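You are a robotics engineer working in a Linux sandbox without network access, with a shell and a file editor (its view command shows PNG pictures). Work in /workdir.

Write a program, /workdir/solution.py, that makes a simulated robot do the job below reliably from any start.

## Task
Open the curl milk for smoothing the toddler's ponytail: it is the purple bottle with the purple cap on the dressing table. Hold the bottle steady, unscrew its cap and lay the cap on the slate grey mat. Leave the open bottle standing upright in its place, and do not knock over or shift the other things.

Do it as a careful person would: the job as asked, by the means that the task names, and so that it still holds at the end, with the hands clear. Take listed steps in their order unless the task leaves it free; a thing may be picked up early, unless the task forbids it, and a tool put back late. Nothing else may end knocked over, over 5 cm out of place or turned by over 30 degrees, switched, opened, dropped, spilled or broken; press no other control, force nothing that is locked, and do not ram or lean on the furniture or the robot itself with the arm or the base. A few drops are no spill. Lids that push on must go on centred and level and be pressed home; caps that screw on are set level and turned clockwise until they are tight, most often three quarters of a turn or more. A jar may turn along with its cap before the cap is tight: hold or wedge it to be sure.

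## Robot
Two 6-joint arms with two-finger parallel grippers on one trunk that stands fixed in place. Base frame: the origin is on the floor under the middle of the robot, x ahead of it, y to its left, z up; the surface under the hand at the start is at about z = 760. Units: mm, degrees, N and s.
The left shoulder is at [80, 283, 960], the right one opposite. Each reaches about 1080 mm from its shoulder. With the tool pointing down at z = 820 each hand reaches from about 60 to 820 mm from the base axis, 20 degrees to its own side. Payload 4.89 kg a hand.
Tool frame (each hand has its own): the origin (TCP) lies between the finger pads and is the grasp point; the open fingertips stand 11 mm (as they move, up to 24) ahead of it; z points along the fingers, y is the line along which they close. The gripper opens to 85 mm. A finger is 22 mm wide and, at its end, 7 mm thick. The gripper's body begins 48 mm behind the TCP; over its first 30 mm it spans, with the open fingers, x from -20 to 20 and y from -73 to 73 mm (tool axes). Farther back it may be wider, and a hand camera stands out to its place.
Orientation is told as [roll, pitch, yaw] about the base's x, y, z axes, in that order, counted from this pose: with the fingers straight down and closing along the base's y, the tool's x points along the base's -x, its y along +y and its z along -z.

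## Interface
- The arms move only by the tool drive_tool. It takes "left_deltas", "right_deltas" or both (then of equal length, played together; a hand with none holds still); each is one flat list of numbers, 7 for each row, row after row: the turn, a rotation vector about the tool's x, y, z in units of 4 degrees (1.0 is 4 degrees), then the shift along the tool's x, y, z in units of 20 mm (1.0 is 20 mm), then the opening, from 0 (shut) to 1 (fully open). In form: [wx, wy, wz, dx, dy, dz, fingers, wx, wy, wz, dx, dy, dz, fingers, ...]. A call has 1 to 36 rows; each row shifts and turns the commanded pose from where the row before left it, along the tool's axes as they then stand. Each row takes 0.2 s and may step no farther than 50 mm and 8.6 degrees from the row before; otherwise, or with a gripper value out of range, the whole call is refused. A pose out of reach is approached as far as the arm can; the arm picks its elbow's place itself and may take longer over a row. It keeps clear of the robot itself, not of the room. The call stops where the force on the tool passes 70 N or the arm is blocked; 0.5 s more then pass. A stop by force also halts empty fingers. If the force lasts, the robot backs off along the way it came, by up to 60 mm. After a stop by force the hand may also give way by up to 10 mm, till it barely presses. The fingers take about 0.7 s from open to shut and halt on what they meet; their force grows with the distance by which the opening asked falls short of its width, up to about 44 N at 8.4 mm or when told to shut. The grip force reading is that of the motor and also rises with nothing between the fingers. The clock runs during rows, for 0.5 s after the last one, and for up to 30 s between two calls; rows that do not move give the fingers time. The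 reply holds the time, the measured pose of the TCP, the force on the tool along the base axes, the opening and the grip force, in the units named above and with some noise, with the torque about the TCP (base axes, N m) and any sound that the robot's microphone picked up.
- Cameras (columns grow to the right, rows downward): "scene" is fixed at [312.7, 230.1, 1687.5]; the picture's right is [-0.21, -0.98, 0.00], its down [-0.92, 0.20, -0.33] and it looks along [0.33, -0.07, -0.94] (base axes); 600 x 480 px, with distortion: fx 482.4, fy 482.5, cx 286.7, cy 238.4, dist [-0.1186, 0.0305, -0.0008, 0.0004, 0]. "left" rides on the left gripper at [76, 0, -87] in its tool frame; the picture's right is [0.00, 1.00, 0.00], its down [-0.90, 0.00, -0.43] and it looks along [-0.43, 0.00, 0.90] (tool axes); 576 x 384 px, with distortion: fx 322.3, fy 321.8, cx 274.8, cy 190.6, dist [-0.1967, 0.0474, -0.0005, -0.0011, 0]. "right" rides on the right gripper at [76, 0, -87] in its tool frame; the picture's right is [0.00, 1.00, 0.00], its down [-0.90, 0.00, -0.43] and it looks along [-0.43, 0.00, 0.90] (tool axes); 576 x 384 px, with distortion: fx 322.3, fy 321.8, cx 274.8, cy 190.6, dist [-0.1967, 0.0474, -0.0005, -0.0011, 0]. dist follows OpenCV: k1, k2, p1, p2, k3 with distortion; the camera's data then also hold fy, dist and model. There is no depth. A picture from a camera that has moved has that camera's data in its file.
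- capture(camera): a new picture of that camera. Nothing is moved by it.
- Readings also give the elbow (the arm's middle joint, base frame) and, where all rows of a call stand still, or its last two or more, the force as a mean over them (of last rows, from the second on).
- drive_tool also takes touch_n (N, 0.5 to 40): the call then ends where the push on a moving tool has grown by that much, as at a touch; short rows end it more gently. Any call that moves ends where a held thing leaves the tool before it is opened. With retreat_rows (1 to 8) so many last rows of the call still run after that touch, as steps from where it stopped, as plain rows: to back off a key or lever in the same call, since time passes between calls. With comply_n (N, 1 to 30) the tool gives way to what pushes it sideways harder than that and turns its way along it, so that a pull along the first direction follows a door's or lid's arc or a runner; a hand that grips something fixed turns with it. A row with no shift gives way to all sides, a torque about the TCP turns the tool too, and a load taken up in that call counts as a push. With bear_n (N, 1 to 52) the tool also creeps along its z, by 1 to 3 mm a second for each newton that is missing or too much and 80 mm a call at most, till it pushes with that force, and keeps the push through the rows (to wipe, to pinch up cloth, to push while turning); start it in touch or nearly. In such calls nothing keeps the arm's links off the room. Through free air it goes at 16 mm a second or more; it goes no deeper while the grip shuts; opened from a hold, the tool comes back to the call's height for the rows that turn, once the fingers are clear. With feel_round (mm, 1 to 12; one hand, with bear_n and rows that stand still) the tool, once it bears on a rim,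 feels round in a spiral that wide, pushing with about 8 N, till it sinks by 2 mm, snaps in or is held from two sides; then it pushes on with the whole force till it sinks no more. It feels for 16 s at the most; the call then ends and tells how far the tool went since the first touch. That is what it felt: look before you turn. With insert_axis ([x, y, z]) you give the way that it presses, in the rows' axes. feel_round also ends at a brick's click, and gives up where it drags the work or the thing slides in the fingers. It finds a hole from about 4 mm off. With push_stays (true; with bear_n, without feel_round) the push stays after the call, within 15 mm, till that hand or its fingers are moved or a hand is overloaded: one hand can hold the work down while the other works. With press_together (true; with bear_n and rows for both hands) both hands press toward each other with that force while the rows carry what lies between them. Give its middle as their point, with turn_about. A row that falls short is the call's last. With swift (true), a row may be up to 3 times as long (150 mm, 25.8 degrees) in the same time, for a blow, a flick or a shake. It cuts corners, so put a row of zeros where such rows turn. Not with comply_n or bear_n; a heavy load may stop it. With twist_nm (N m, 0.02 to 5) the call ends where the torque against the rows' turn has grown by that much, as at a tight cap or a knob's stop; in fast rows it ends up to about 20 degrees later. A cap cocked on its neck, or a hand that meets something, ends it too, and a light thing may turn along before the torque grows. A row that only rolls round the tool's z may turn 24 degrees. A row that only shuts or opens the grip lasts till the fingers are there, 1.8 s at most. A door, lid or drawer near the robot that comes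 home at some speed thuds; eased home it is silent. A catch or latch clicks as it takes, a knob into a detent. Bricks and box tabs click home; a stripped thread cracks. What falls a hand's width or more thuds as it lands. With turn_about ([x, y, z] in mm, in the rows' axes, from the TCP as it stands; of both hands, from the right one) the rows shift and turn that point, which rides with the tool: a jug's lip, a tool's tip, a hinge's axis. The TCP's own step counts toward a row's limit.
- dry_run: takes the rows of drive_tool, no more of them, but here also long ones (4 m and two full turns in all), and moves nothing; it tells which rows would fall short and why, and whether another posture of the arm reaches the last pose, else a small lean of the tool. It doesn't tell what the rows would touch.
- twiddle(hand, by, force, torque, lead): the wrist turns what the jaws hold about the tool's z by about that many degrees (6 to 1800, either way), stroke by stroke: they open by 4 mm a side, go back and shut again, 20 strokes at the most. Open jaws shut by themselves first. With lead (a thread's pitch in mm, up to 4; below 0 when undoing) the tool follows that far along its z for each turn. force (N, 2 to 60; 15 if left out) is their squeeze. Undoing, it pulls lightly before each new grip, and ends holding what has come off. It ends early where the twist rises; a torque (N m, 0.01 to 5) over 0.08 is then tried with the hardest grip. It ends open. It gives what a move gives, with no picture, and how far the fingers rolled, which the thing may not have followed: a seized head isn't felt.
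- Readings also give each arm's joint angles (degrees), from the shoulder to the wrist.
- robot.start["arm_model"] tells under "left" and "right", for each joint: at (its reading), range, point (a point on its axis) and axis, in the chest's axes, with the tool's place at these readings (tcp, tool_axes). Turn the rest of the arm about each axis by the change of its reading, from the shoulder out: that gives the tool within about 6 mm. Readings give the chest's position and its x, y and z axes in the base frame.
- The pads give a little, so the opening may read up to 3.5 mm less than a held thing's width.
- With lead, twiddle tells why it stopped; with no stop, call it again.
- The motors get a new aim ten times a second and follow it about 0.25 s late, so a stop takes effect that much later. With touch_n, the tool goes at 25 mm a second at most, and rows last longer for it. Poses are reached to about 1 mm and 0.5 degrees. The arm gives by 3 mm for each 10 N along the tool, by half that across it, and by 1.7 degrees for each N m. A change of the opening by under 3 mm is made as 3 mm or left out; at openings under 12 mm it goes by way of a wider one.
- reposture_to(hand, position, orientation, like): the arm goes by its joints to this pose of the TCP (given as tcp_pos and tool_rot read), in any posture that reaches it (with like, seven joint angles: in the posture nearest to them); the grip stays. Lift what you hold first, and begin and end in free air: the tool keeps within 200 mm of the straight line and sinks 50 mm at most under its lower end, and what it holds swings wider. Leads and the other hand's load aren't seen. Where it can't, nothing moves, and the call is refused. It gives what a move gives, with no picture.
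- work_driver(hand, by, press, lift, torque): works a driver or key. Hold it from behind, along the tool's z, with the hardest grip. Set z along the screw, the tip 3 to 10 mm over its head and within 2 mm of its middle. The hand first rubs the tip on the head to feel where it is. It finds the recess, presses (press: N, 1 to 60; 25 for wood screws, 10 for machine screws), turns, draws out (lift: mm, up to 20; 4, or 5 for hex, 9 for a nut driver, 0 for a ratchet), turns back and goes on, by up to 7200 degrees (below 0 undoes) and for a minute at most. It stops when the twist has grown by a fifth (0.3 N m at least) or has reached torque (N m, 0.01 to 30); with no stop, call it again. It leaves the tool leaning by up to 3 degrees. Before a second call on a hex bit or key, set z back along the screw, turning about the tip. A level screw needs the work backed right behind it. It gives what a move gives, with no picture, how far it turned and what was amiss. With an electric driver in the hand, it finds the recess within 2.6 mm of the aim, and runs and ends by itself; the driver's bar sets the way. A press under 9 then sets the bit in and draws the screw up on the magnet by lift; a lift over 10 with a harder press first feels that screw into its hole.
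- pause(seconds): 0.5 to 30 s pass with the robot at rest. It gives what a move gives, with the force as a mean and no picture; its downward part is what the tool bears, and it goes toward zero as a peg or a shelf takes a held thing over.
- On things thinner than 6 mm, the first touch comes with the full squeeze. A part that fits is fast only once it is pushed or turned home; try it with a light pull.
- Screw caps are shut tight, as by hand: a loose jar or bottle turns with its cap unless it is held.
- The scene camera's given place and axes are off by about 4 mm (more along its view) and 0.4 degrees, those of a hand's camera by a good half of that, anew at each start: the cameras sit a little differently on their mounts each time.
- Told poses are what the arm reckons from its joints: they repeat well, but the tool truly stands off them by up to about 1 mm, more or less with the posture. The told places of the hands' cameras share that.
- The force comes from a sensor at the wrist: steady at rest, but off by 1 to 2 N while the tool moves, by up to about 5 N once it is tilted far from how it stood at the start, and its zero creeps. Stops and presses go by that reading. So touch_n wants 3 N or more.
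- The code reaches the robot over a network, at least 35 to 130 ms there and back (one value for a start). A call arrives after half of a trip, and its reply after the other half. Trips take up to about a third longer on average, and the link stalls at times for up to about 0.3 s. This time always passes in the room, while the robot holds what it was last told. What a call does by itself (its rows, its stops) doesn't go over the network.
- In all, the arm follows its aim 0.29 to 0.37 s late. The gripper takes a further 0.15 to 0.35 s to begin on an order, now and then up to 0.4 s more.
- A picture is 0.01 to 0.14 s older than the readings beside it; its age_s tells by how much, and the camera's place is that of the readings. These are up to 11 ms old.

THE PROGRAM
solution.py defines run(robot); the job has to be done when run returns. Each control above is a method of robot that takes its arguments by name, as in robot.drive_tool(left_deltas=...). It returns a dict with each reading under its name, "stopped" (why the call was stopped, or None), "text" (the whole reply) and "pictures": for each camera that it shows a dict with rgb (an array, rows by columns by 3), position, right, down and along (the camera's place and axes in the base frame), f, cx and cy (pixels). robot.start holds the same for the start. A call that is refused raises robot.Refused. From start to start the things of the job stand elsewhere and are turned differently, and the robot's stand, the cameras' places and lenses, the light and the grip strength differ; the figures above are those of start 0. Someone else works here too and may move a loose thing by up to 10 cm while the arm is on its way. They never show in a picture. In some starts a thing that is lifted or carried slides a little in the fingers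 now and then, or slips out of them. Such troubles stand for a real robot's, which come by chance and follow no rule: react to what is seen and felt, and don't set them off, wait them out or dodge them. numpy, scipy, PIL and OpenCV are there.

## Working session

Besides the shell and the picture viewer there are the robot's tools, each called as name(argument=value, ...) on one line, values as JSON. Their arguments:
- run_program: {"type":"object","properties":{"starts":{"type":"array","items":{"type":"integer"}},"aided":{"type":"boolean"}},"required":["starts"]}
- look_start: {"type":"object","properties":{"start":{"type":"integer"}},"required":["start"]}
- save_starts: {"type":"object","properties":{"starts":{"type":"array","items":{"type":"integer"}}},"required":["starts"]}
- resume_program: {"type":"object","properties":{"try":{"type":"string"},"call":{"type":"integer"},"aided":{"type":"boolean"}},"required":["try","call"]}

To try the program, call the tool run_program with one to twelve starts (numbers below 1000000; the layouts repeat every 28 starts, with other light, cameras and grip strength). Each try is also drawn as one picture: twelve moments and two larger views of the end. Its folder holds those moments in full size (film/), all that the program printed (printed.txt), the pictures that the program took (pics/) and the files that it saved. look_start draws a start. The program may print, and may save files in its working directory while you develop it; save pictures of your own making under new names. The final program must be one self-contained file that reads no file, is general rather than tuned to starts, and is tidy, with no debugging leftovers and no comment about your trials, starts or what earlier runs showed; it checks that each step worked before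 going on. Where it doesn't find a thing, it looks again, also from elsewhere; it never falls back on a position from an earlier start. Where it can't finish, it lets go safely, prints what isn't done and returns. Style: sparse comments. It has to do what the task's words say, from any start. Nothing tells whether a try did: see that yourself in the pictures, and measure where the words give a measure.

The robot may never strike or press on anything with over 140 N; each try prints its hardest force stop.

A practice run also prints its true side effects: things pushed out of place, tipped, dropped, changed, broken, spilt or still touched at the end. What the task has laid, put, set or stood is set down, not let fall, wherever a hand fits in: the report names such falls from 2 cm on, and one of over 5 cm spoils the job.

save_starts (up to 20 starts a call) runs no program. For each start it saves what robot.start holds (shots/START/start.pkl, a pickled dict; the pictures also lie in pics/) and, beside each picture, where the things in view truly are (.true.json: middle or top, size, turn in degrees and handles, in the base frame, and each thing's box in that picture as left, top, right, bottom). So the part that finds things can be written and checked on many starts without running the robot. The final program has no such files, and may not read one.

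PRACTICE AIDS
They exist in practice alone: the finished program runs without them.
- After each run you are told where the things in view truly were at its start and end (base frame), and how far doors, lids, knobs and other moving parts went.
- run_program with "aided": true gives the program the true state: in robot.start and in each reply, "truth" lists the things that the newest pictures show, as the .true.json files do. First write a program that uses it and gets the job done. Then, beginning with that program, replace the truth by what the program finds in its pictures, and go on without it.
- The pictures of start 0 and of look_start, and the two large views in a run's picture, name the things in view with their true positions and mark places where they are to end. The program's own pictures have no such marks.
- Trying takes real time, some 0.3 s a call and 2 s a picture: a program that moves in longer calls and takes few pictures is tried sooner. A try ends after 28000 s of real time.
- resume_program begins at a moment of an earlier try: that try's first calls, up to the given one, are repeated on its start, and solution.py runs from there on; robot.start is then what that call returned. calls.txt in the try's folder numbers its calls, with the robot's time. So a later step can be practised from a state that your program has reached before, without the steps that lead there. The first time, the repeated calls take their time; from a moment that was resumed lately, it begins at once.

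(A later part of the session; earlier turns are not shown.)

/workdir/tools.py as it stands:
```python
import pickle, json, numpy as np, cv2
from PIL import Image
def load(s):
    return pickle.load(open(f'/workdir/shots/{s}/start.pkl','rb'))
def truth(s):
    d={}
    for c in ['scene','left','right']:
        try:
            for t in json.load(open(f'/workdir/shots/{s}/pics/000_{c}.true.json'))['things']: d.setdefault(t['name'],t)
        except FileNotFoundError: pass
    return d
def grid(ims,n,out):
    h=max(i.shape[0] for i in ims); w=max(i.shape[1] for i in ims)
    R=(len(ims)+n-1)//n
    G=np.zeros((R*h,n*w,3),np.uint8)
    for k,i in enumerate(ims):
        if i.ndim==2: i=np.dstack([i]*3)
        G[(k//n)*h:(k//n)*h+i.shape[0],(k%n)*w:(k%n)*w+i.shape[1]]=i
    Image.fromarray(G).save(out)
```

View /workdir/pics/g0.png

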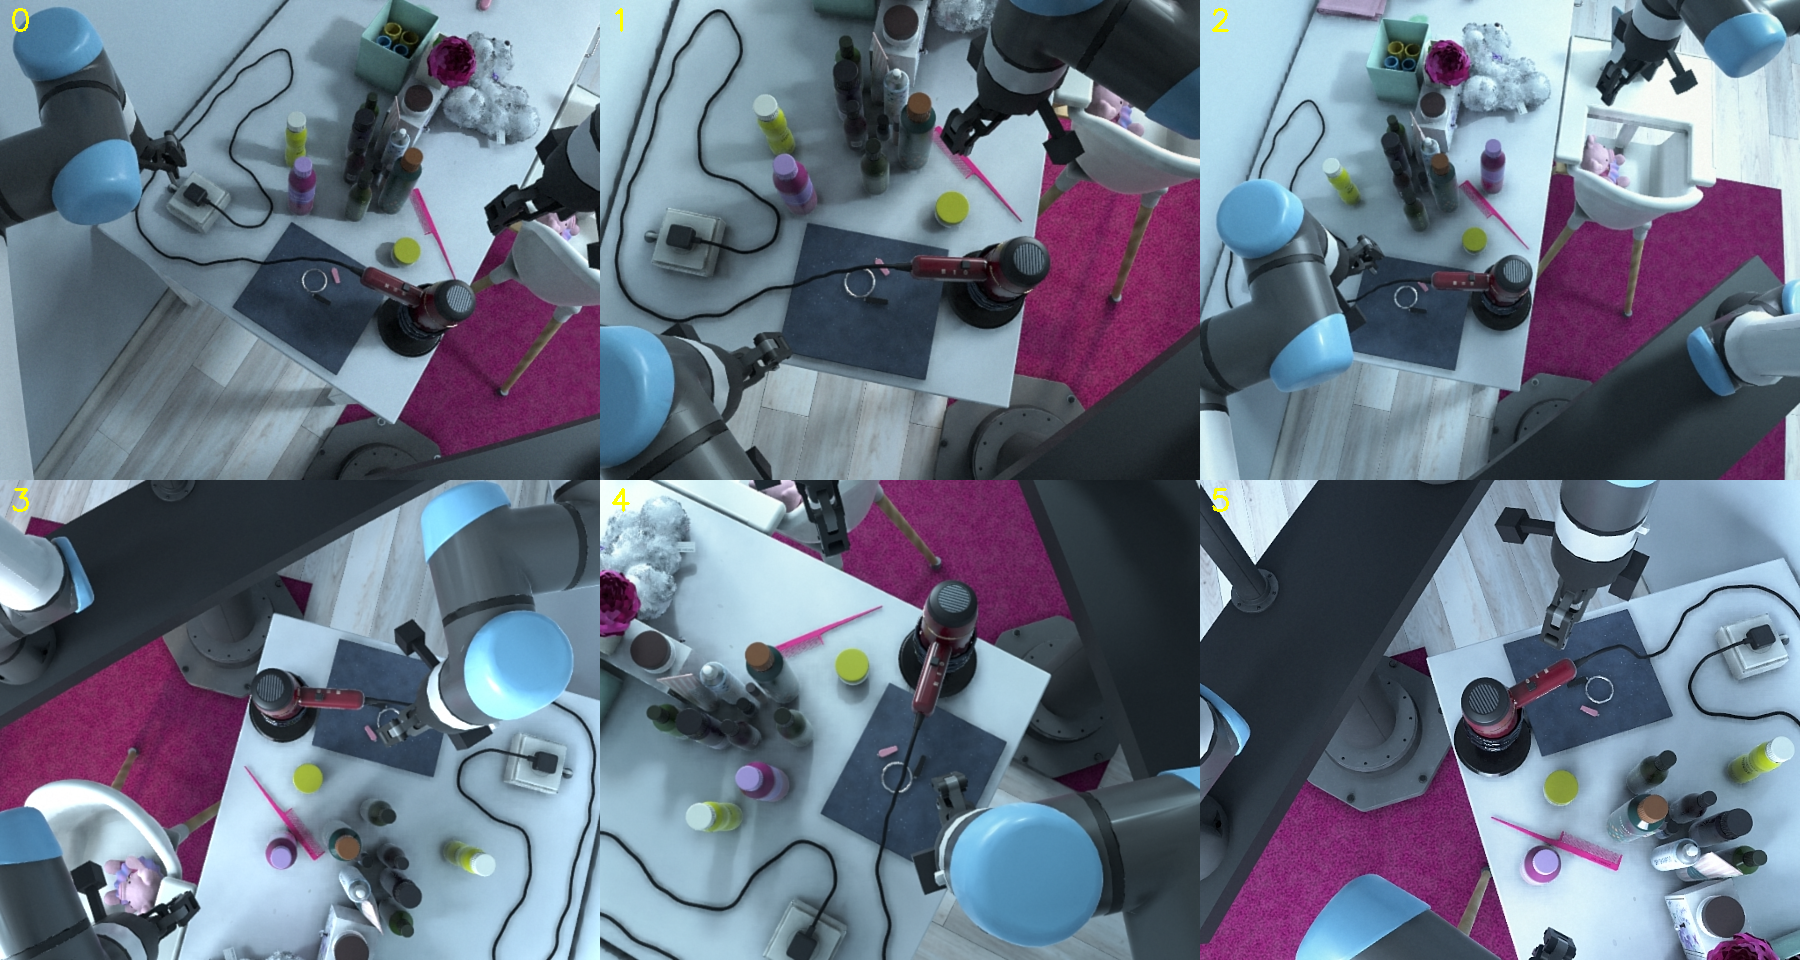

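View /workdir/pics/g1.png

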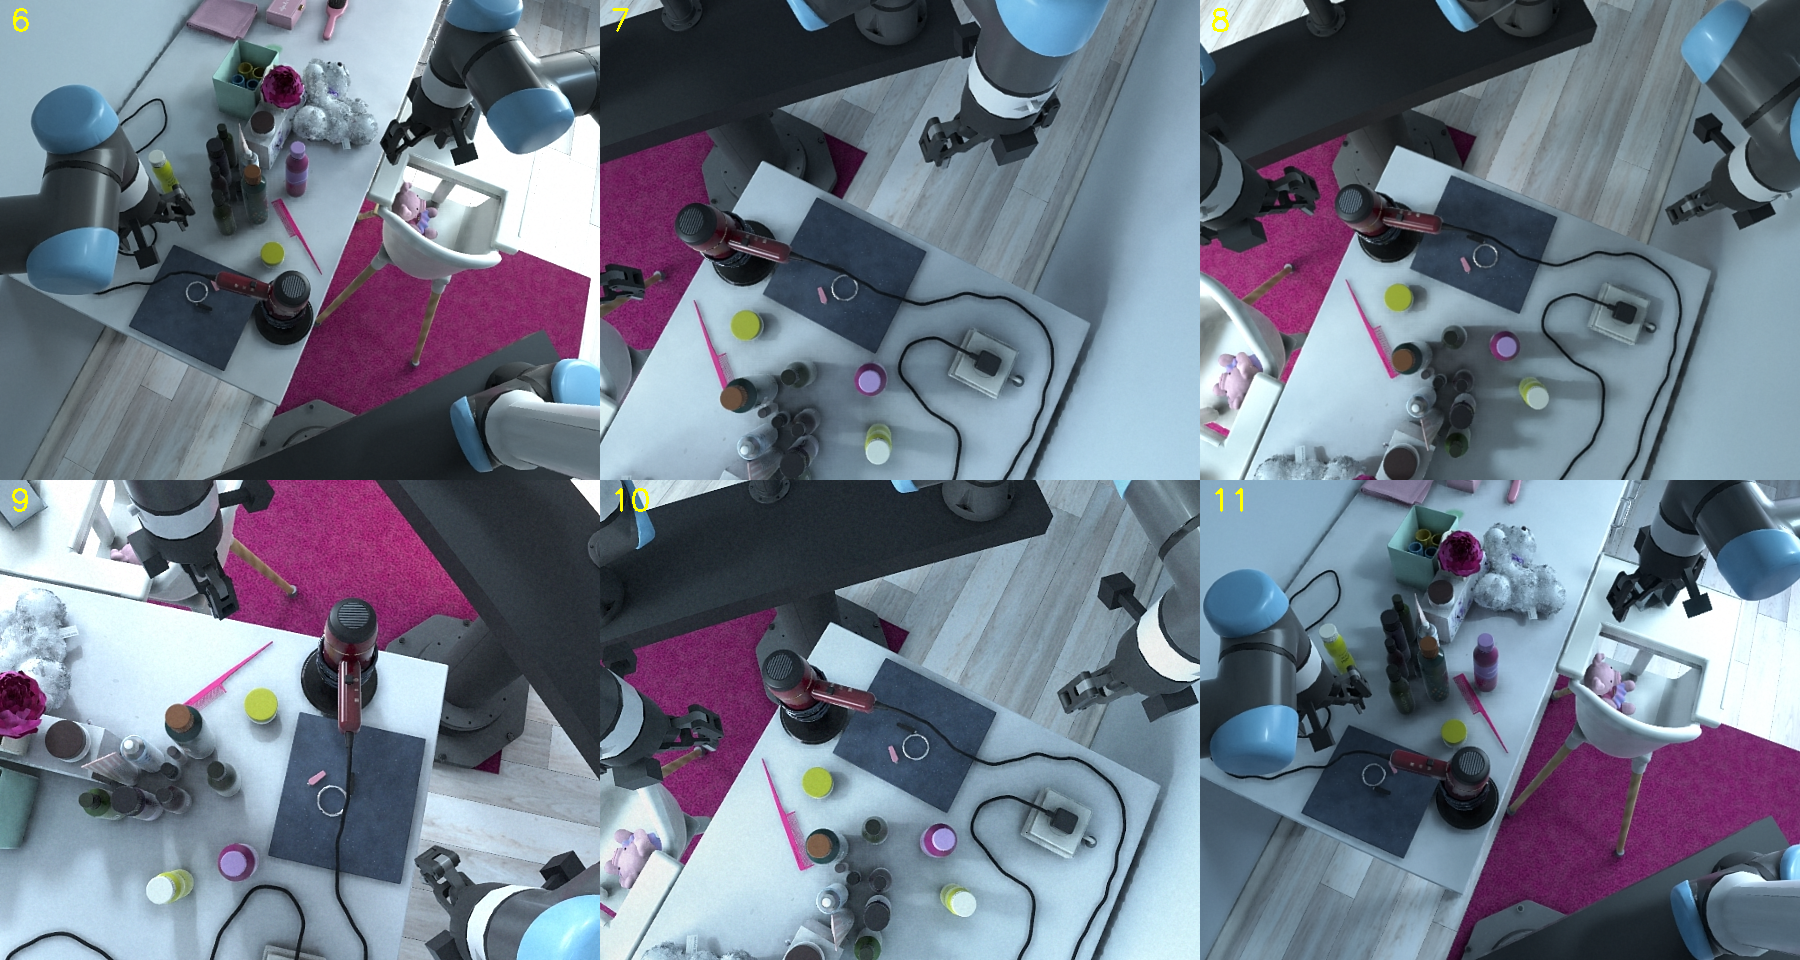

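```bash
cd /workdir; python3 -c "
from tools import *
names=set()
for s in range(40):
    t=truth(s); d=load(s); names|=set(t)
    g=lambda n,k='centre': [int(v) for v in t[n][k][:2]] if n in t else None
    print(s,'bot',g('purple curl milk bottle'),'mat',g('slate grey heat mat','top'),t['slate grey heat mat']['yaw'],'yel',g('yellow rinse bottle'),'grn',g('pine green shampoo bottle'),'jar',g('yellow-lidded pomade jar'),'dry',g('dark red hair dryer'),t.get('dark red hair dryer',{}).get('yaw'),'plug',g('hair dryer plug'), 'cam',d['pictures']['scene']['position'].astype(int),int(d['pictures']['scene']['f']),int(d['pictures']['left']['f']),t['purple curl milk bottle']['size'])
print(names)
"
```

```text
0 bot [707, 117] mat [474, 106] -45.0 yel [813, 106] grn [671, -70] jar [554, -64] dry [443, -1] 55.0 plug [750, 325] cam [ 312  230 1687] 482 322 [52.0, 52.0, 178.0]
1 bot [710, 132] mat [474, 106] -45.0 yel None grn [671, -70] jar [554, -64] dry [443, -1] 55.0 plug None cam [ 387  168 1715] 591 322 [52.0, 52.0, 178.0]
2 bot [651, -179] mat [474, 106] -45.0 yel None grn [671, -70] jar None dry [443, -1] 55.0 plug [749, 326] cam [ 283   95 1745] 461 322 [52.0, 52.0, 178.0]
3 bot [637, -166] mat [474, 106] -45.0 yel None grn [671, -70] jar None dry [443, -1] 55.0 plug None cam [ 540  -96 1754] 525 322 [52.0, 52.0, 178.0]
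4 bot [732, 78] mat [474, 106] -45.0 yel None grn [671, -70] jar None dry [443, -1] 55.0 plug None cam [ 569  175 1716] 591 322 [52.0, 52.0, 178.0]
5 bot [576, -194] mat [474, 106] -45.0 yel None grn [671, -70] jar None dry [443, -1] 55.0 plug None cam [ 532 -270 1728] 591 322 [52.0, 52.0, 178.0]
6 bot [706, -184] mat [474, 106] -45.0 yel None grn [671, -70] jar None dry [443, -1] 55.0 plug None cam [ 228   34 1706] 425 322 [52.0, 52.0, 178.0]
7 bot [745, 162] mat [509, 141] -45.0 yel None grn [707, -35] jar [589, -28] dry [478, 34] 55.0 plug None cam [ 707  193 1712] 507 322 [52.0, 52.0, 178.0]
8 bot [716, 91] mat [474, 106] -45.0 yel None grn [671, -70] jar [554, -64] dry [443, -1] 55.0 plug [750, 325] cam [ 682   68 1747] 489 322 [52.0, 52.0, 178.0]
9 bot [747, 93] mat [509, 71] -45.0 yel None grn [707, -105] jar [589, -99] dry [478, -36] 55.0 plug None cam [ 677  109 1698] 580 322 [52.0, 52.0, 178.0]
10 bot [715, 105] mat [474, 106] -45.0 yel None grn [671, -70] jar [554, -64] dry [443, -1] 55.0 plug [750, 325] cam [ 708   24 1710] 513 322 [52.0, 52.0, 178.0]
11 bot [686, -143] mat [509, 142] -45.0 yel None grn [707, -34] jar None dry [478, 35] 55.0 plug None cam [ 218   50 1727] 473 322 [52.0, 52.0, 178.0]
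12 bot [735, 147] mat [474, 106] -45.0 yel None grn [671, -70] jar [554, -64] dry [443, -1] 55.0 plug None cam [ 244   17 1743] 477 322 [52.0, 52.0, 178.0]
13 bot [718, -151] mat [509, 142] -45.0 yel None grn None jar None dry [478, 35] 55.0 plug [785, 361] cam [ 688 -117 1726] 535 322 [52.0, 52.0, 178.0]
14 bot [607, -194] mat [474, 106] -45.0 yel None grn [671, -70] jar None dry [443, -1] 55.0 plug None cam [ 745  -59 1710] 591 322 [52.0, 52.0, 178.0]
15 bot [706, 132] mat [474, 106] -45.0 yel None grn [671, -70] jar [554, -64] dry [443, -1] 55.0 plug [750, 325] cam [ 350  135 1703] 442 322 [52.0, 52.0, 178.0]
16 bot [683, -153] mat [509, 141] -45.0 yel None grn [707, -35] jar None dry [478, 34] 55.0 plug None cam [ 609  105 1720] 576 322 [52.0, 52.0, 178.0]
17 bot [763, -131] mat [509, 142] -45.0 yel None grn [707, -34] jar None dry [478, 35] 55.0 plug None cam [ 350  111 1722] 422 322 [52.0, 52.0, 178.0]
18 bot [727, 84] mat [474, 106] -45.0 yel None grn [671, -70] jar [554, -64] dry [443, -1] 55.0 plug None cam [ 759  118 1690] 526 322 [52.0, 52.0, 178.0]
19 bot [581, -170] mat [474, 106] -45.0 yel None grn [671, -70] jar None dry [443, -1] 55.0 plug None cam [ 248   25 1758] 466 322 [52.0, 52.0, 178.0]
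20 bot [701, 112] mat [474, 106] -45.0 yel None grn [671, -70] jar [554, -64] dry [443, -1] 55.0 plug [750, 325] cam [ 594   47 1728] 591 322 [52.0, 52.0, 178.0]
21 bot [699, -239] mat [544, 106] -45.0 yel None grn [742, -70] jar None dry [514, -1] 55.0 plug None cam [  90  -14 2004] 591 322 [52.0, 52.0, 178.0]
22 bot [623, -181] mat [474, 106] -45.0 yel None grn None jar None dry [443, -1] 55.0 plug None cam [ 803   22 1758] 591 322 [52.0, 52.0, 178.0]
23 bot [571, -171] mat [474, 106] -45.0 yel None grn [671, -70] jar None dry [443, -1] 55.0 plug None cam [ 698 -265 1725] 591 322 [52.0, 52.0, 178.0]
24 bot [606, -220] mat [509, 71] -45.0 yel None grn [707, -105] jar None dry [478, -36] 55.0 plug None cam [ 238  -23 2045] 591 322 [52.0, 52.0, 178.0]
25 bot [700, -164] mat [474, 106] -45.0 yel None grn [671, -70] jar None dry [443, -1] 55.0 plug None cam [ 205  -71 1688] 480 322 [52.0, 52.0, 178.0]
26 bot [629, -221] mat [474, 106] -45.0 yel None grn [671, -70] jar None dry [443, -1] 55.0 plug None cam [  87  -63 2048] 591 322 [52.0, 52.0, 178.0]
27 bot [580, -201] mat [474, 106] -45.0 yel None grn [671, -70] jar [554, -64] dry [443, -1] 55.0 plug None cam [ 832 -106 2004] 591 322 [52.0, 52.0, 178.0]
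28 bot [707, 117] mat [474, 106] -45.0 yel None grn [671, -70] jar [554, -64] dry [443, -1] 55.0 plug None cam [ 715  195 1684] 515 322 [52.0, 52.0, 178.0]
29 bot [710, 132] mat [474, 106] -45.0 yel None grn [671, -70] jar [554, -64] dry [443, -1] 55.0 plug None cam [ 683  -56 1686] 591 322 [52.0, 52.0, 178.0]
30 bot [651, -179] mat [474, 106] -45.0 yel None grn None jar None dry [443, -1] 55.0 plug None cam [ 121  -36 2038] 591 322 [52.0, 52.0, 178.0]
31 bot [636, -166] mat [474, 106] -45.0 yel None grn [671, -70] jar None dry [443, -1] 55.0 plug None cam [ 686 -125 1690] 558 322 [52.0, 52.0, 178.0]
32 bot [732, 78] mat [474, 106] -45.0 yel None grn [671, -70] jar [554, -64] dry [443, -1] 55.0 plug [750, 325] cam [ 275  125 1701] 456 322 [52.0, 52.0, 178.0]
33 bot [576, -194] mat [474, 106] -45.0 yel None grn [671, -70] jar None dry [443, -1] 55.0 plug None cam [ 217  -55 1712] 529 322 [52.0, 52.0, 178.0]
34 bot [706, -184] mat [474, 106] -45.0 yel None grn [671, -70] jar None dry [443, -1] 55.0 plug None cam [ 268    3 1710] 423 322 [52.0, 52.0, 178.0]
35 bot [745, 162] mat [509, 141] -45.0 yel None grn [707, -35] jar [589, -28] dry [478, 34] 55.0 plug [785, 361] cam [ 498   -9 1717] 591 322 [52.0, 52.0, 178.0]
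36 bot [716, 91] mat [474, 106] -45.0 yel None grn [671, -70] jar [554, -64] dry [443, -1] 55.0 plug None cam [ 271  224 1651] 548 322 [52.0, 52.0, 178.0]
37 bot [747, 93] mat [509, 71] -45.0 yel None grn [707, -105] jar [589, -99] dry [478, -36] 55.0 plug None cam [ 814   74 1706] 500 322 [52.0, 52.0, 178.0]
38 bot [715, 106] mat [474, 106] -45.0 yel None grn [671, -70] jar [554, -64] dry [443, -1] 55.0 plug [749, 326] cam [ 283  123 1689] 455 322 [52.0, 52.0, 178.0]
39 bot [686, -143] mat [509, 142] -45.0 yel None grn [707, -34] jar None dry [478, 35] 55.0 plug None cam [ 779  -25 2091] 591 322 [52.0, 52.0, 178.0]
{'silver bangle', 'yellow rinse bottle', 'rose hair slide', 'dark red hair dryer', 'hair dryer switch', 'hair dryer plug', 'brown bottle cap', 'pink silk peony', 'hair dryer cord', 'purple curl milk bottle', 'black bottle cap', 'yellow jar lid', 'yellow-lidded pomade jar', 'black hair slide', 'pine green shampoo bottle', 'pale blue dry shampoo can', 'spray can button', 'pink tail comb', 'purple bottle cap', 'spiral dryer stand', 'slate grey heat mat', 'white cream jar', 'white bottle cap', 'grey tablet', 'brown jar lid', 'dark olive lotion bottle', 'grey balm cap', 'tablet power button'}
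```

View /workdir/pics/g2.png

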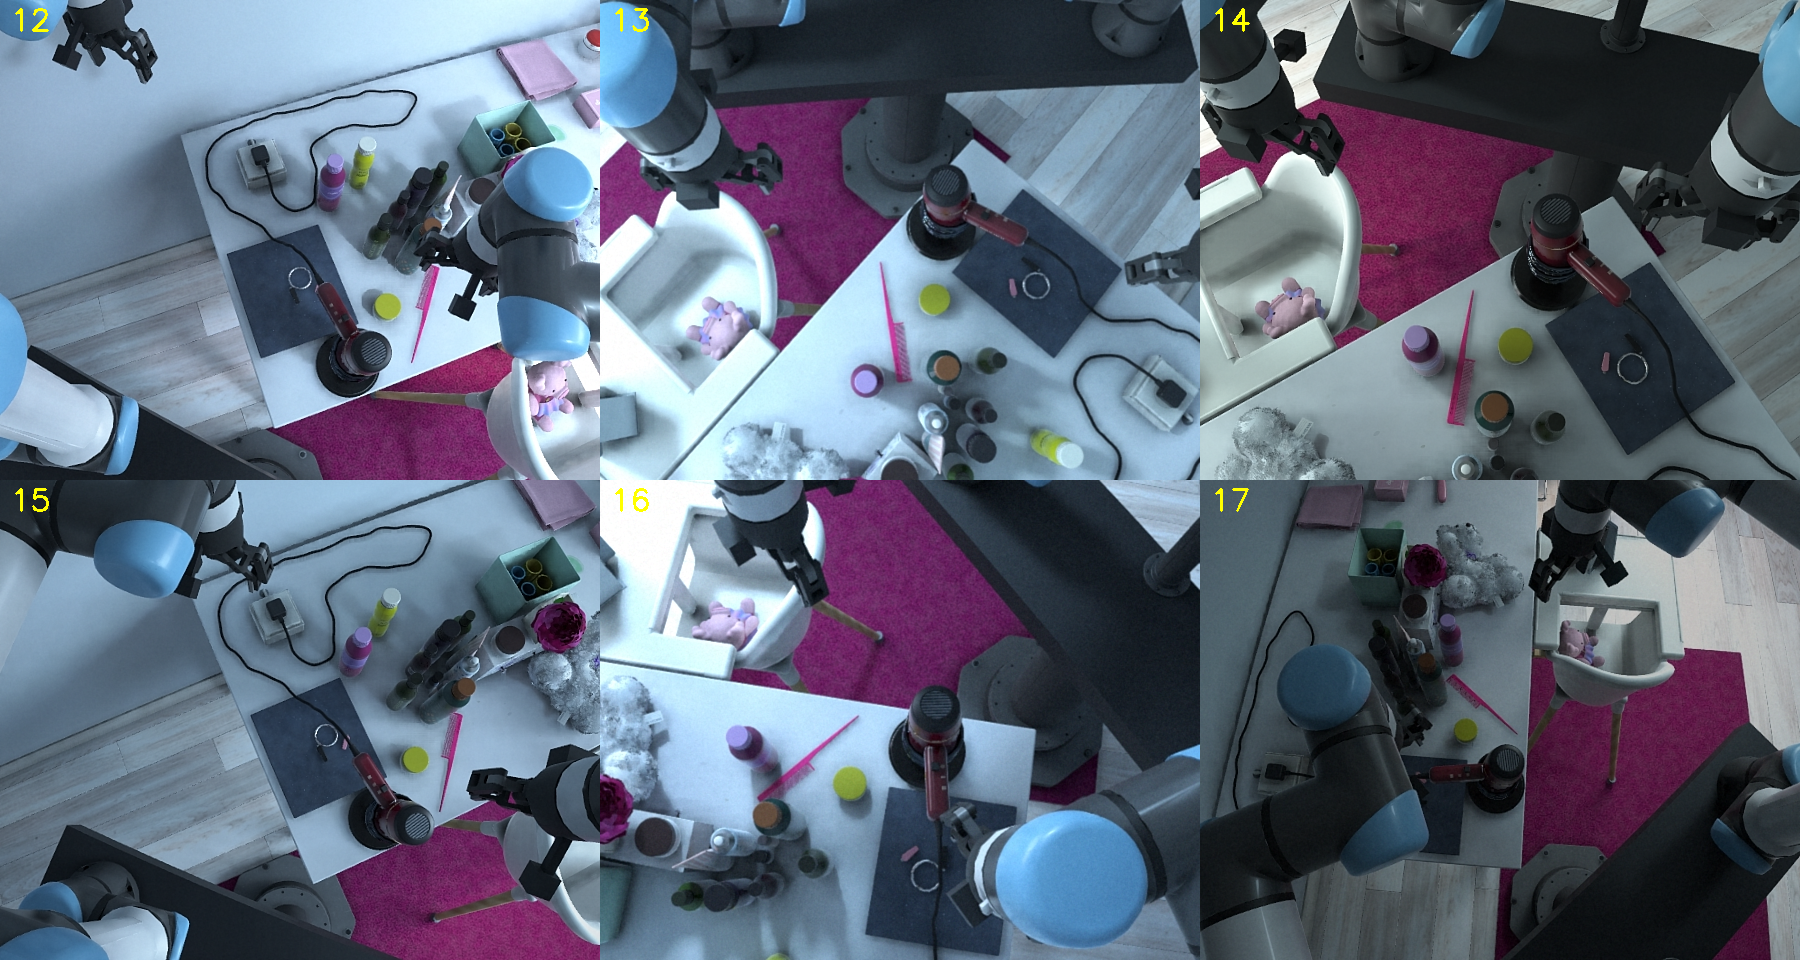

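look_start(start=5)

```text
clock: 0.0
left_tcp_pos: [471.8, 52.9, 1131.1]
left_tool_rot: [0.0, 0.0, 0.1]
left_force: [0.0, 0.0, 0.0]
left_ft_torque: [0.0, 0.0, 0.0]
left_grip_width: 85.2
left_grip_force: 0.1
left_joint angles: [27.7, 5.9, 0.0, 85.5, 91.4, 90.0, 27.8]
left_elbow: [94.9, 394.0, 1383.3]
right_tcp_pos: [606.1, -341.8, 1106.4]
right_tool_rot: [0.0, -0.1, 0.1]
right_force: [0.0, 0.0, 0.0]
right_ft_torque: [0.0, 0.0, 0.0]
right_grip_width: 85.2
right_grip_force: 0.1
right_joint angles: [-6.0, 6.0, 0.0, 89.1, 95.1, 90.0, -6.0]
right_elbow: [105.0, -418.0, 1383.1]
chest position: [0.2, 0.1, 960.0]
chest axes: [[1.0, 0.0004, 0.0], [-0.0004, 1.0, 0.0], [0.0, 0.0, 1.0]]
pictures: runs/003_start5/pics/000_scene.png, runs/003_start5/pics/000_right.png, runs/003_start5/pics/000_left.png
```

```bash
cd /workdir; python3 -c "
from tools import *
D={}
for s in range(40):
    t=truth(s)
    off=np.array(t['slate grey heat mat']['top'])-[474,106,765]
    for n,v in t.items():
        if 'centre' in v: D.setdefault(n,[]).append((np.array(v['centre'])-off,v))
for n,l in D.items():
    c=np.array([a for a,b in l]); v=l[0][1]
    print(n,len(l),c.mean(0).round(),np.ptp(c,axis=0),v.get('size'),v.get('yaw'),v.get('foot_top_z'))
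print(np.array([a for a,b in D['purple curl milk bottle']])[:28,:2].astype(int).tolist())
"; python3 -c "import matplotlib; print(matplotlib.__version__)"; python3 -c "import numba"; which gcc g++ cc
```

```text
purple curl milk bottle 40 [672. -51. 849.] [164. 386.   0.] [52.0, 52.0, 178.0] -142.0 [760.0, 938.0]
hair dryer switch 40 [453.   8. 957.] [0. 1. 0.] None None None
dark red hair dryer 40 [443.  -1. 932.] [1. 0. 0.] [170.0, 71.0, 155.0] 55.0 [841.0, 1023.0]
hair dryer plug 10 [750. 325. 808.] [1. 1. 0.] [36.0, 40.0, 43.0] -45.0 [786.0, 829.0]
purple bottle cap 36 [667. -71. 931.] [161. 371.   0.] [32.0, 32.0, 20.0] -142.0 [921.0, 941.0]
brown bottle cap 40 [671. -70. 953.] [1. 0. 0.] [34.0, 34.0, 26.0] -15.0 [940.0, 966.0]
black bottle cap 40 [667.  11. 917.] [0. 0. 0.] [24.0, 24.0, 28.0] -80.0 [903.0, 931.0]
white bottle cap 20 [813. 106. 913.] [1. 0. 0.] [36.0, 36.0, 16.0] -45.0 [905.0, 921.0]
hair dryer cord 3 [810. 242. 782.] [0. 0. 0.] None None None
spiral dryer stand 20 [416. -37. 839.] [1. 1. 0.] [130.0, 130.0, 157.0] -45.0 [760.0, 917.0]
pine green shampoo bottle 37 [671. -70. 861.] [1. 0. 0.] [53.0, 53.0, 203.0] -15.0 [760.0, 963.0]
yellow jar lid 22 [554. -64. 791.] [1. 1. 0.] [54.0, 54.0, 13.0] -15.0 [785.0, 798.0]
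spray can button 26 [752. -87. 908.] [0. 0. 0.] None None None
yellow rinse bottle 1 [813. 106. 839.] [0. 0. 0.] [42.0, 42.0, 158.0] -45.0 [760.0, 918.0]
yellow-lidded pomade jar 18 [554. -64. 777.] [0. 1. 0.] [52.0, 52.0, 34.0] -15.0 [760.0, 794.0]
grey balm cap 15 [709. -61. 839.] [1. 0. 0.] [16.0, 16.0, 34.0] -15.0 [822.0, 856.0]
dark olive lotion bottle 29 [667.  11. 844.] [0. 0. 0.] [44.0, 44.0, 168.0] -80.0 [760.0, 928.0]
silver bangle 19 [539. 127. 767.] [1. 1. 0.] [52.0, 52.0, 6.0] -45.0 [764.0, 770.0]
black hair slide 19 [499. 120. 767.] [1. 0. 0.] [37.0, 11.0, 5.0] 50.0 [765.0, 770.0]
rose hair slide 20 [540.  83. 767.] [1. 1. 0.] [31.0, 11.0, 5.0] 3.0 [765.0, 770.0]
pink silk peony 14 [ 870. -219.  937.] [0. 0. 0.] [106.0, 95.0, 133.0] -18.0 [846.0, 1028.0]
tablet power button 4 [ 768. -614.  951.] [1. 1. 0.] None None None
brown jar lid 4 [ 828. -147.  897.] [1. 1. 0.] [56.0, 56.0, 15.0] -15.0 [890.0, 905.0]
pink tail comb 7 [ 584. -135.  762.] [0. 0. 0.] [220.0, 28.0, 4.0] 5.0 [760.0, 764.0]
grey tablet 1 [ 729. -650.  856.] [0. 0. 0.] [128.0, 8.0, 200.0] 6.0 [760.0, 952.0]
white cream jar 1 [ 828. -147.  884.] [0. 0. 0.] [57.0, 57.0, 33.0] -15.0 [868.0, 901.0]
pale blue dry shampoo can 1 [752. -87. 829.] [0. 0. 0.] [39.0, 39.0, 139.0] -33.0 [760.0, 899.0]
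[[707, 117], [710, 132], [651, -179], [637, -166], [732, 78], [576, -194], [706, -184], [710, 127], [716, 91], [712, 128], [715, 105], [651, -179], [735, 147], [683, -187], [607, -194], [706, 132], [648, -188], [728, -167], [727, 84], [581, -170], [701, 112], [629, -239], [623, -181], [571, -171], [571, -185], [700, -164], [629, -221], [580, -201]]Traceback (most recent call last):
  File "<string>", line 1, in <module>
    import matplotlib; print(matplotlib.__version__)
    ^^^^^^^^^^^^^^^^^
ModuleNotFoundError: No module named 'matplotlib'
Traceback (most recent call last):
  File "<string>", line 1, in <module>
    import numba
ModuleNotFoundError: No module named 'numba'
which: no gcc in (/usr/local/sbin:/usr/local/bin:/usr/sbin:/usr/bin:/sbin:/bin)
which: no g++ in (/usr/local/sbin:/usr/local/bin:/usr/sbin:/usr/bin:/sbin:/bin)
which: no cc in (/usr/local/sbin:/usr/local/bin:/usr/sbin:/usr/bin:/sbin:/bin)
```

View /workdir/runs/003_start5/pics/000_scene.png

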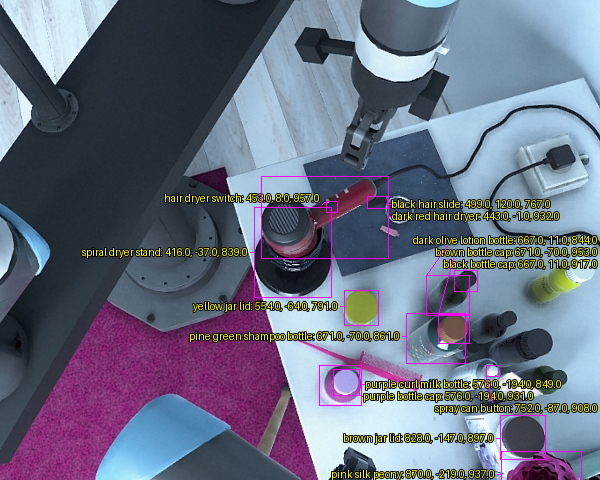

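View /workdir/pics/g4.png

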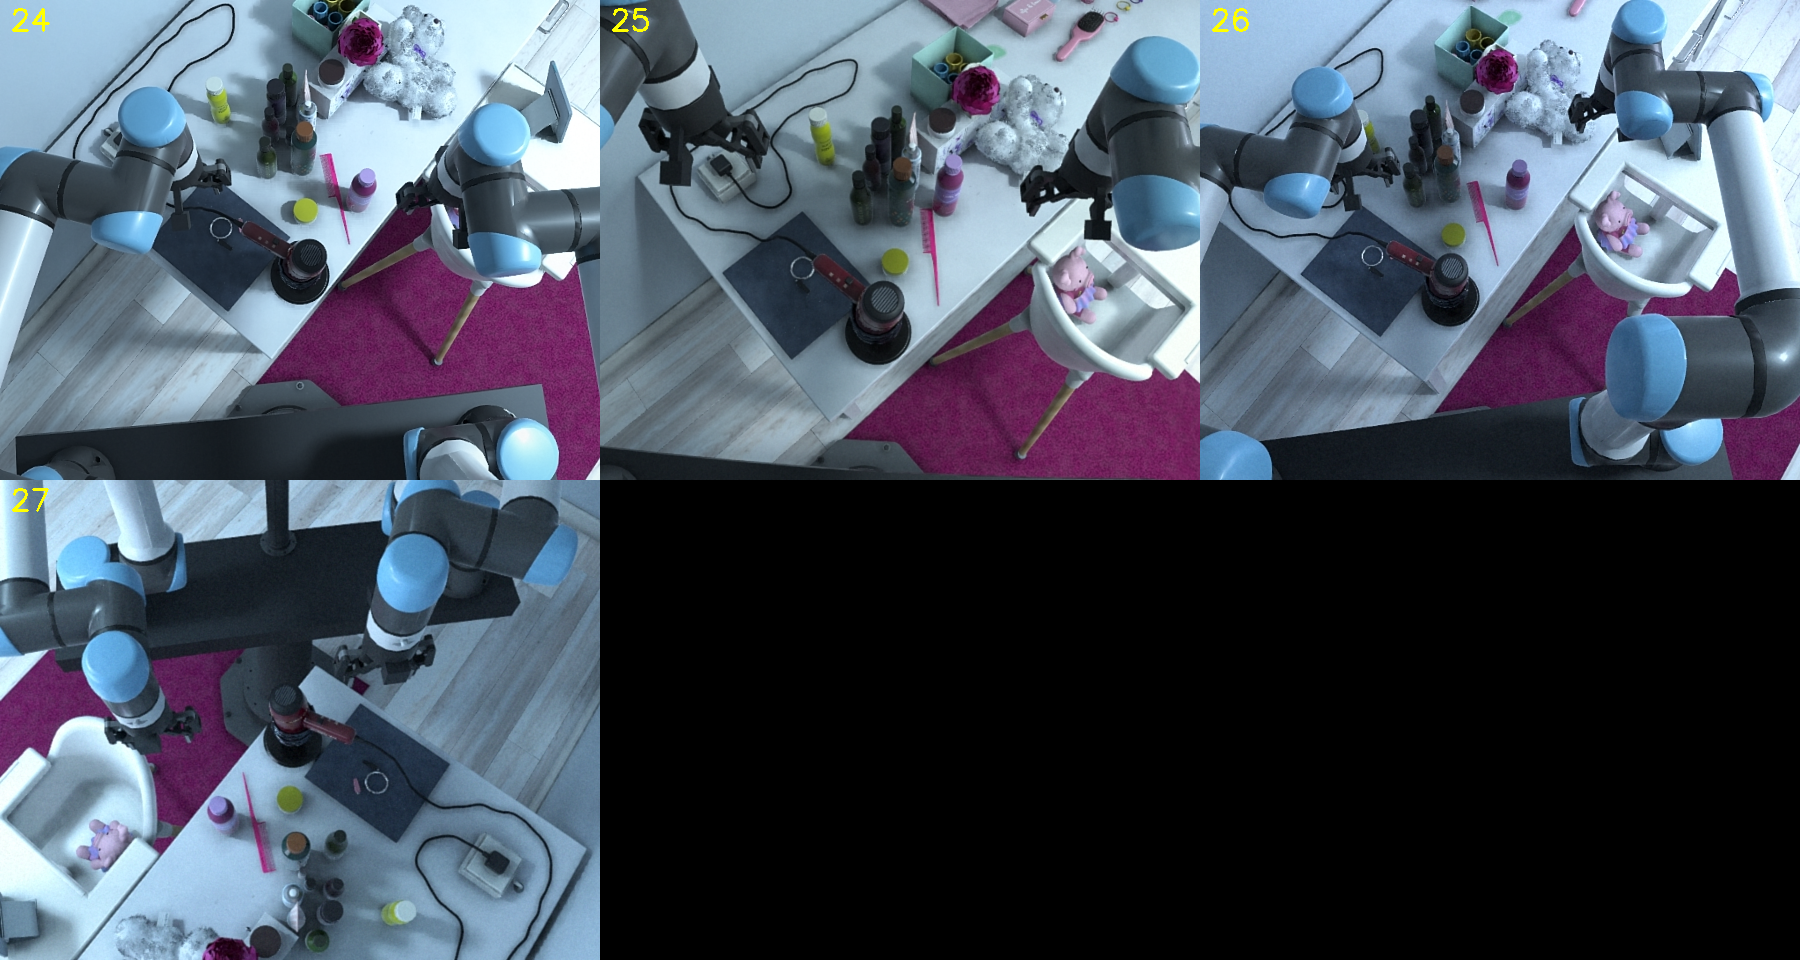

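```bash
cd /workdir; cat > lib.py <<'E'
import numpy as np, cv2
from scipy.spatial.transform import Rotation as Rot
DOWN=np.diag([-1.,1.,-1.])
def project(p,X):
    d=np.asarray(X,float)-p['position']
    z=d@p['along']; z=np.where(z>1,z,np.nan)
    x=d@p['right']/z; y=d@p['down']/z
    k1,k2,p1,p2,k3=p['dist']
    r2=x*x+y*y; g=1+r2*(k1+r2*(k2+r2*k3))
    u=x*g+2*p1*x*y+p2*(r2+2*x*x); v=y*g+p1*(r2+2*y*y)+2*p2*x*y
    return np.stack([p['f']*u+p['cx'],p['fy']*v+p['cy']],-1)
def fk(m,q,chest=np.array([0,0,960.])):
    R=np.eye(3); t=np.zeros(3); P=[];A=[]
    for i in range(7):
        a=np.array(m['axis'][i]); p=np.array(m['point'][i])
        P.append(R@p+t+chest);A.append(R@a)
        if not a.any(): continue
        r=Rot.from_rotvec(a/np.linalg.norm(a)*np.radians(q[i]-m['at'][i])).as_matrix()
        t=t+R@(p-r@p); R=R@r
    return R@np.array(m['tcp'])+t+chest,R@np.array(m['tool_axes']).T,np.array(P),np.array(A)
def ik(m,q,p,R):
    q=np.array(q,float)
    for _ in range(30):
        t,r,P,A=fk(m,q)
        e=np.r_[(p-t)/300,Rot.from_matrix(R@r.T).as_rotvec()]
        if np.abs(e).max()<1e-3: return q
        J=np.vstack([np.cross(A,t-P).T/300,A.T])
        dq=np.linalg.solve(J.T@J+1e-4*np.eye(7),J.T@e)
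        q+=np.degrees(dq*min(1,0.4/np.abs(dq).max()))
    return None
def side(az,pitch,up=1):
    a,b=np.radians([az,pitch])
    z=np.array([np.cos(a)*np.cos(b),np.sin(a)*np.cos(b),-np.sin(b)])
    x=up*np.array([np.cos(a)*np.sin(b),np.sin(a)*np.sin(b),np.cos(b)])
    return np.c_[x,np.cross(z,x),z]
E
python3 -c "
from tools import *; from lib import *
np.set_printoptions(suppress=True,precision=0,linewidth=200)
xs=np.arange(1200,100,-1.); ys=np.arange(700,-800,-1.)
X,Y=np.meshgrid(xs,ys,indexing='ij')
st=[]
for s in range(0,40,2):
    p=load(s)['pictures']['scene']; off=np.array(truth(s)['slate grey heat mat']['top'])-[474,106,765]
    uv=project(p,np.dstack([X,Y,X*0+760])+off).astype(np.float32)
    im=cv2.remap(p['rgb'].astype(np.float32),uv[...,0],uv[...,1],cv2.INTER_LINEAR,borderValue=(np.nan,)*3)
    st.append(im.astype(np.float16))
st=np.array(st)
M=np.concatenate([np.nan_to_num(np.nanmedian(st[:,i:i+100].astype(np.float32),0)) for i in range(0,len(xs),100)]).astype(np.uint8)
for x in range(200,1200,100): cv2.line(M,(0,1200-x),(1500,1200-x),(255,255,0),1); cv2.putText(M,str(x),(0,1200-x),0,.5,(255,255,0))
for y in range(-700,700,100): cv2.line(M,(700-y,0),(700-y,1100),(255,255,0),1); cv2.putText(M,str(y),(700-y,15),0,.5,(255,255,0))
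for s in range(28):
    t=truth(s); b=np.array(t['purple curl milk bottle']['centre'])-(np.array(t['slate grey heat mat']['top'])-[474,106,765])
    cv2.circle(M,(int(700-b[1]),int(1200-b[0])),26,(160,0,255),1)
Image.fromarray(M).save('pics/top.png')
" 2>/dev/null
```

```text
(no output)
```

View /workdir/pics/top.png

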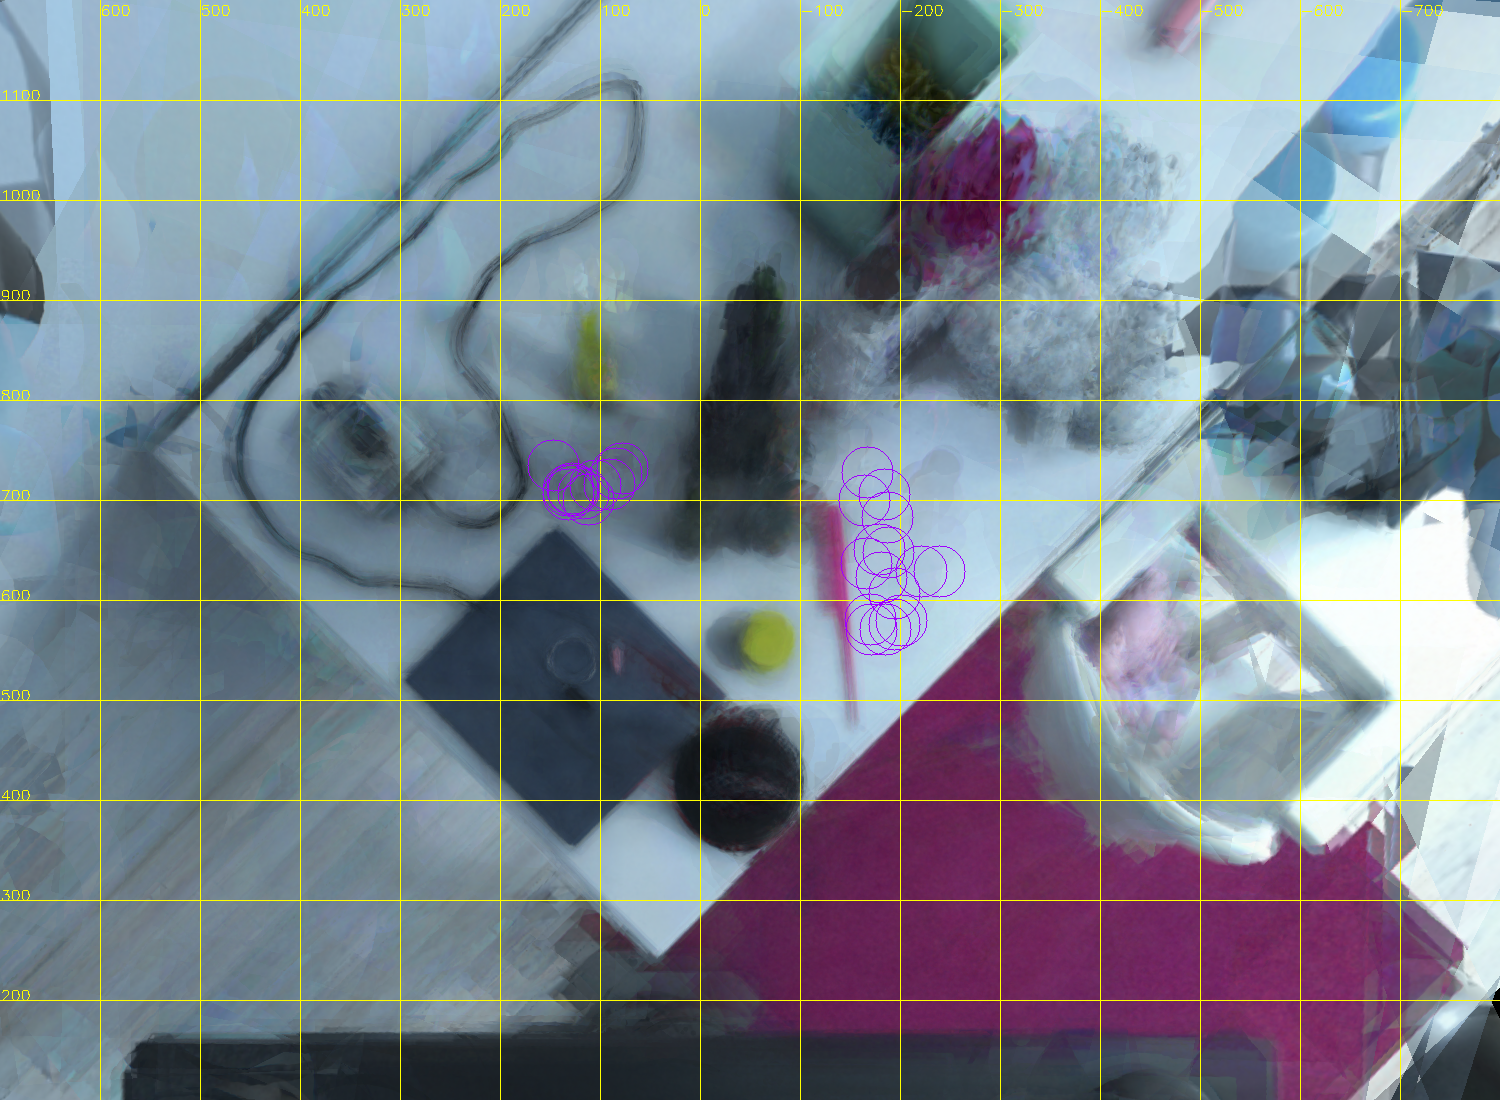

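```bash
cd /workdir; python3 -c "
from tools import *; from lib import *
np.set_printoptions(suppress=True,precision=0,linewidth=200)
d=load(0)
for h,b,azs in [('left',[715,115,835],[-110,-100,-90,-80,-70,-60,-45]),('right',[640,-185,835],[110,100,90,80,70,60,45,30])]:
  m=d['arm_model'][h]
  for pitch in (15,25):
    for az in azs:
        q=np.array(m['at']); p0,R0,_,_=fk(m,q); R=side(az,pitch)
        w=Rot.from_matrix(R@R0.T).as_rotvec()
        for t in np.linspace(0,1,30):
            q=ik(m,q,p0+(b-p0)*t,Rot.from_rotvec(w*t).as_matrix()@R0)
            if q is None: break
        if q is None: print(h,az,None); continue
        _,_,P,A=fk(m,q)
        print(h,pitch,az,q,'elb',P[3],'w1',P[4],'w2',P[5],'fl',P[6])
"
```

```text
left 15 -110 [-4. 55.  0. 69. 68. 28. 30.] elb [ 409.  436. 1203.] w1 [731. 458. 981.] w2 [740. 331. 981.] fl [762. 244. 872.]
left 15 -100 [-5. 50.  0. 82. 89. 21. 44.] elb [ 386.  441. 1232.] w1 [673. 466. 967.] w2 [684. 339. 967.] fl [739. 250. 872.]
left 15 -90 [ -6.  48.   0.  95. 123.  16.  69.] elb [ 375.  443. 1245.] w1 [609. 466. 931.] w2 [621. 340. 931.] fl [715. 252. 872.]
left 15 -80 [ -6.  52.   0. 102. 170.  16. 107.] elb [ 394.  446. 1221.] w1 [566. 462. 870.] w2 [579. 336. 870.] fl [691. 250. 872.]
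left 15 -70 [ -5.  57.   0. 103. 203.  21. 136.] elb [ 414.  443. 1194.] w1 [553. 455. 828.] w2 [564. 329. 828.] fl [668. 244. 872.]
left 15 -60 [ -3.  58.   0. 104. 221.  30. 153.] elb [ 420.  434. 1185.] w1 [539. 441. 812.] w2 [547. 315. 812.] fl [646. 234. 872.]
left 15 -45 [  1.  58.   0. 108. 235.  48. 166.] elb [ 421.  409. 1184.] w1 [516. 408. 804.] w2 [515. 281. 804.] fl [618. 212. 872.]
left 25 -110 [-3. 51.  0. 75. 86. 33. 45.] elb [ 389.  429. 1229.] w1 [ 707.  444. 1001.] w2 [ 713.  318. 1001.] fl [759. 236. 895.]
left 25 -100 [ -4.  47.   0.  86. 106.  28.  60.] elb [ 370.  433. 1250.] w1 [656. 452. 983.] w2 [664. 325. 983.] fl [737. 242. 895.]
left 25 -90 [ -4.  45.   0.  96. 132.  25.  80.] elb [ 362.  436. 1258.] w1 [607. 454. 953.] w2 [617. 327. 953.] fl [715. 244. 895.]
left 25 -80 [ -4.  47.   0. 102. 161.  26. 103.] elb [ 369.  436. 1252.] w1 [570. 451. 916.] w2 [579. 324. 916.] fl [693. 242. 895.]
left 25 -70 [ -3.  49.   0. 106. 186.  30. 125.] elb [ 380.  433. 1240.] w1 [547. 443. 885.] w2 [555. 316. 885.] fl [671. 236. 895.]
left 25 -60 [ -2.  50.   0. 108. 204.  37. 142.] elb [ 387.  425. 1231.] w1 [530. 430. 866.] w2 [535. 303. 866.] fl [651. 226. 895.]
left 25 -45 [  2.  51.   0. 111. 220.  52. 158.] elb [ 391.  403. 1226.] w1 [510. 399. 853.] w2 [506. 272. 853.] fl [624. 206. 895.]
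right 15 110 [-10.  47.   0.  86.  70.  34.  24.] elb [ 366. -469. 1251.] w1 [ 651. -521.  986.] w2 [ 674. -396.  986.] fl [ 687. -314.  872.]
right 15 100 [-12.  43.   0.  96.  84.  26.  33.] elb [ 343. -473. 1273.] w1 [ 597. -528.  979.] w2 [ 624. -403.  979.] fl [ 664. -320.  872.]
right 15 90 [-13.  39.   0. 107. 105.  20.  48.] elb [ 324. -475. 1288.] w1 [ 537. -525.  963.] w2 [ 566. -402.  963.] fl [ 640. -322.  872.]
right 15 80 [-14.  40.   0. 117. 143.  15.  75.] elb [ 328. -479. 1284.] w1 [ 475. -515.  922.] w2 [ 505. -392.  922.] fl [ 616. -320.  872.]
right 15 70 [-14.  48.   0. 121. 191.  16. 113.] elb [ 368. -488. 1245.] w1 [ 440. -506.  860.] w2 [ 470. -383.  860.] fl [ 593. -314.  872.]
right 15 60 [-13.  53.   0. 121. 223.  23. 140.] elb [ 394. -488. 1214.] w1 [ 430. -497.  824.] w2 [ 458. -373.  824.] fl [ 571. -304.  872.]
right 15 45 [ -9.  56.   0. 123. 245.  39. 160.] elb [ 408. -468. 1199.] w1 [ 414. -469.  807.] w2 [ 434. -344.  807.] fl [ 543. -282.  872.]
right 15 30 [ -2.  57.   0. 125. 254.  59. 171.] elb [ 415. -428. 1194.] w1 [ 402. -427.  802.] w2 [ 407. -301.  802.] fl [ 521. -254.  872.]
right 25 110 [-9. 42.  0. 91. 86. 38. 37.] elb [ 342. -459. 1276.] w1 [ 626. -506. 1010.] w2 [ 647. -380. 1010.] fl [ 684. -306.  895.]
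right 25 100 [-11.  39.   0. 100. 101.  32.  48.] elb [ 322. -463. 1292.] w1 [ 576. -511.  998.] w2 [ 600. -386.  998.] fl [ 662. -312.  895.]
right 25 90 [-12.  36.   0. 109. 122.  27.  64.] elb [ 309. -465. 1302.] w1 [ 524. -510.  978.] w2 [ 550. -386.  978.] fl [ 640. -314.  895.]
right 25 80 [-12.  37.   0. 117. 149.  25.  85.] elb [ 312. -468. 1299.] w1 [ 477. -504.  946.] w2 [ 505. -380.  946.] fl [ 618. -312.  895.]
right 25 70 [-12.  40.   0. 122. 179.  26. 108.] elb [ 331. -471. 1284.] w1 [ 445. -495.  909.] w2 [ 471. -371.  909.] fl [ 596. -306.  895.]
right 25 60 [-11.  44.   0. 125. 204.  31. 129.] elb [ 352. -470. 1265.] w1 [ 426. -484.  880.] w2 [ 450. -359.  880.] fl [ 576. -296.  895.]
right 25 45 [ -7.  47.   0. 127. 227.  44. 151.] elb [ 371. -453. 1248.] w1 [ 408. -458.  858.] w2 [ 425. -332.  858.] fl [ 549. -276.  895.]
right 25 30 [ -1.  49.   0. 128. 238.  62. 166.] elb [ 379. -420. 1241.] w1 [ 399. -421.  850.] w2 [ 402. -294.  850.] fl [ 528. -249.  895.]
```

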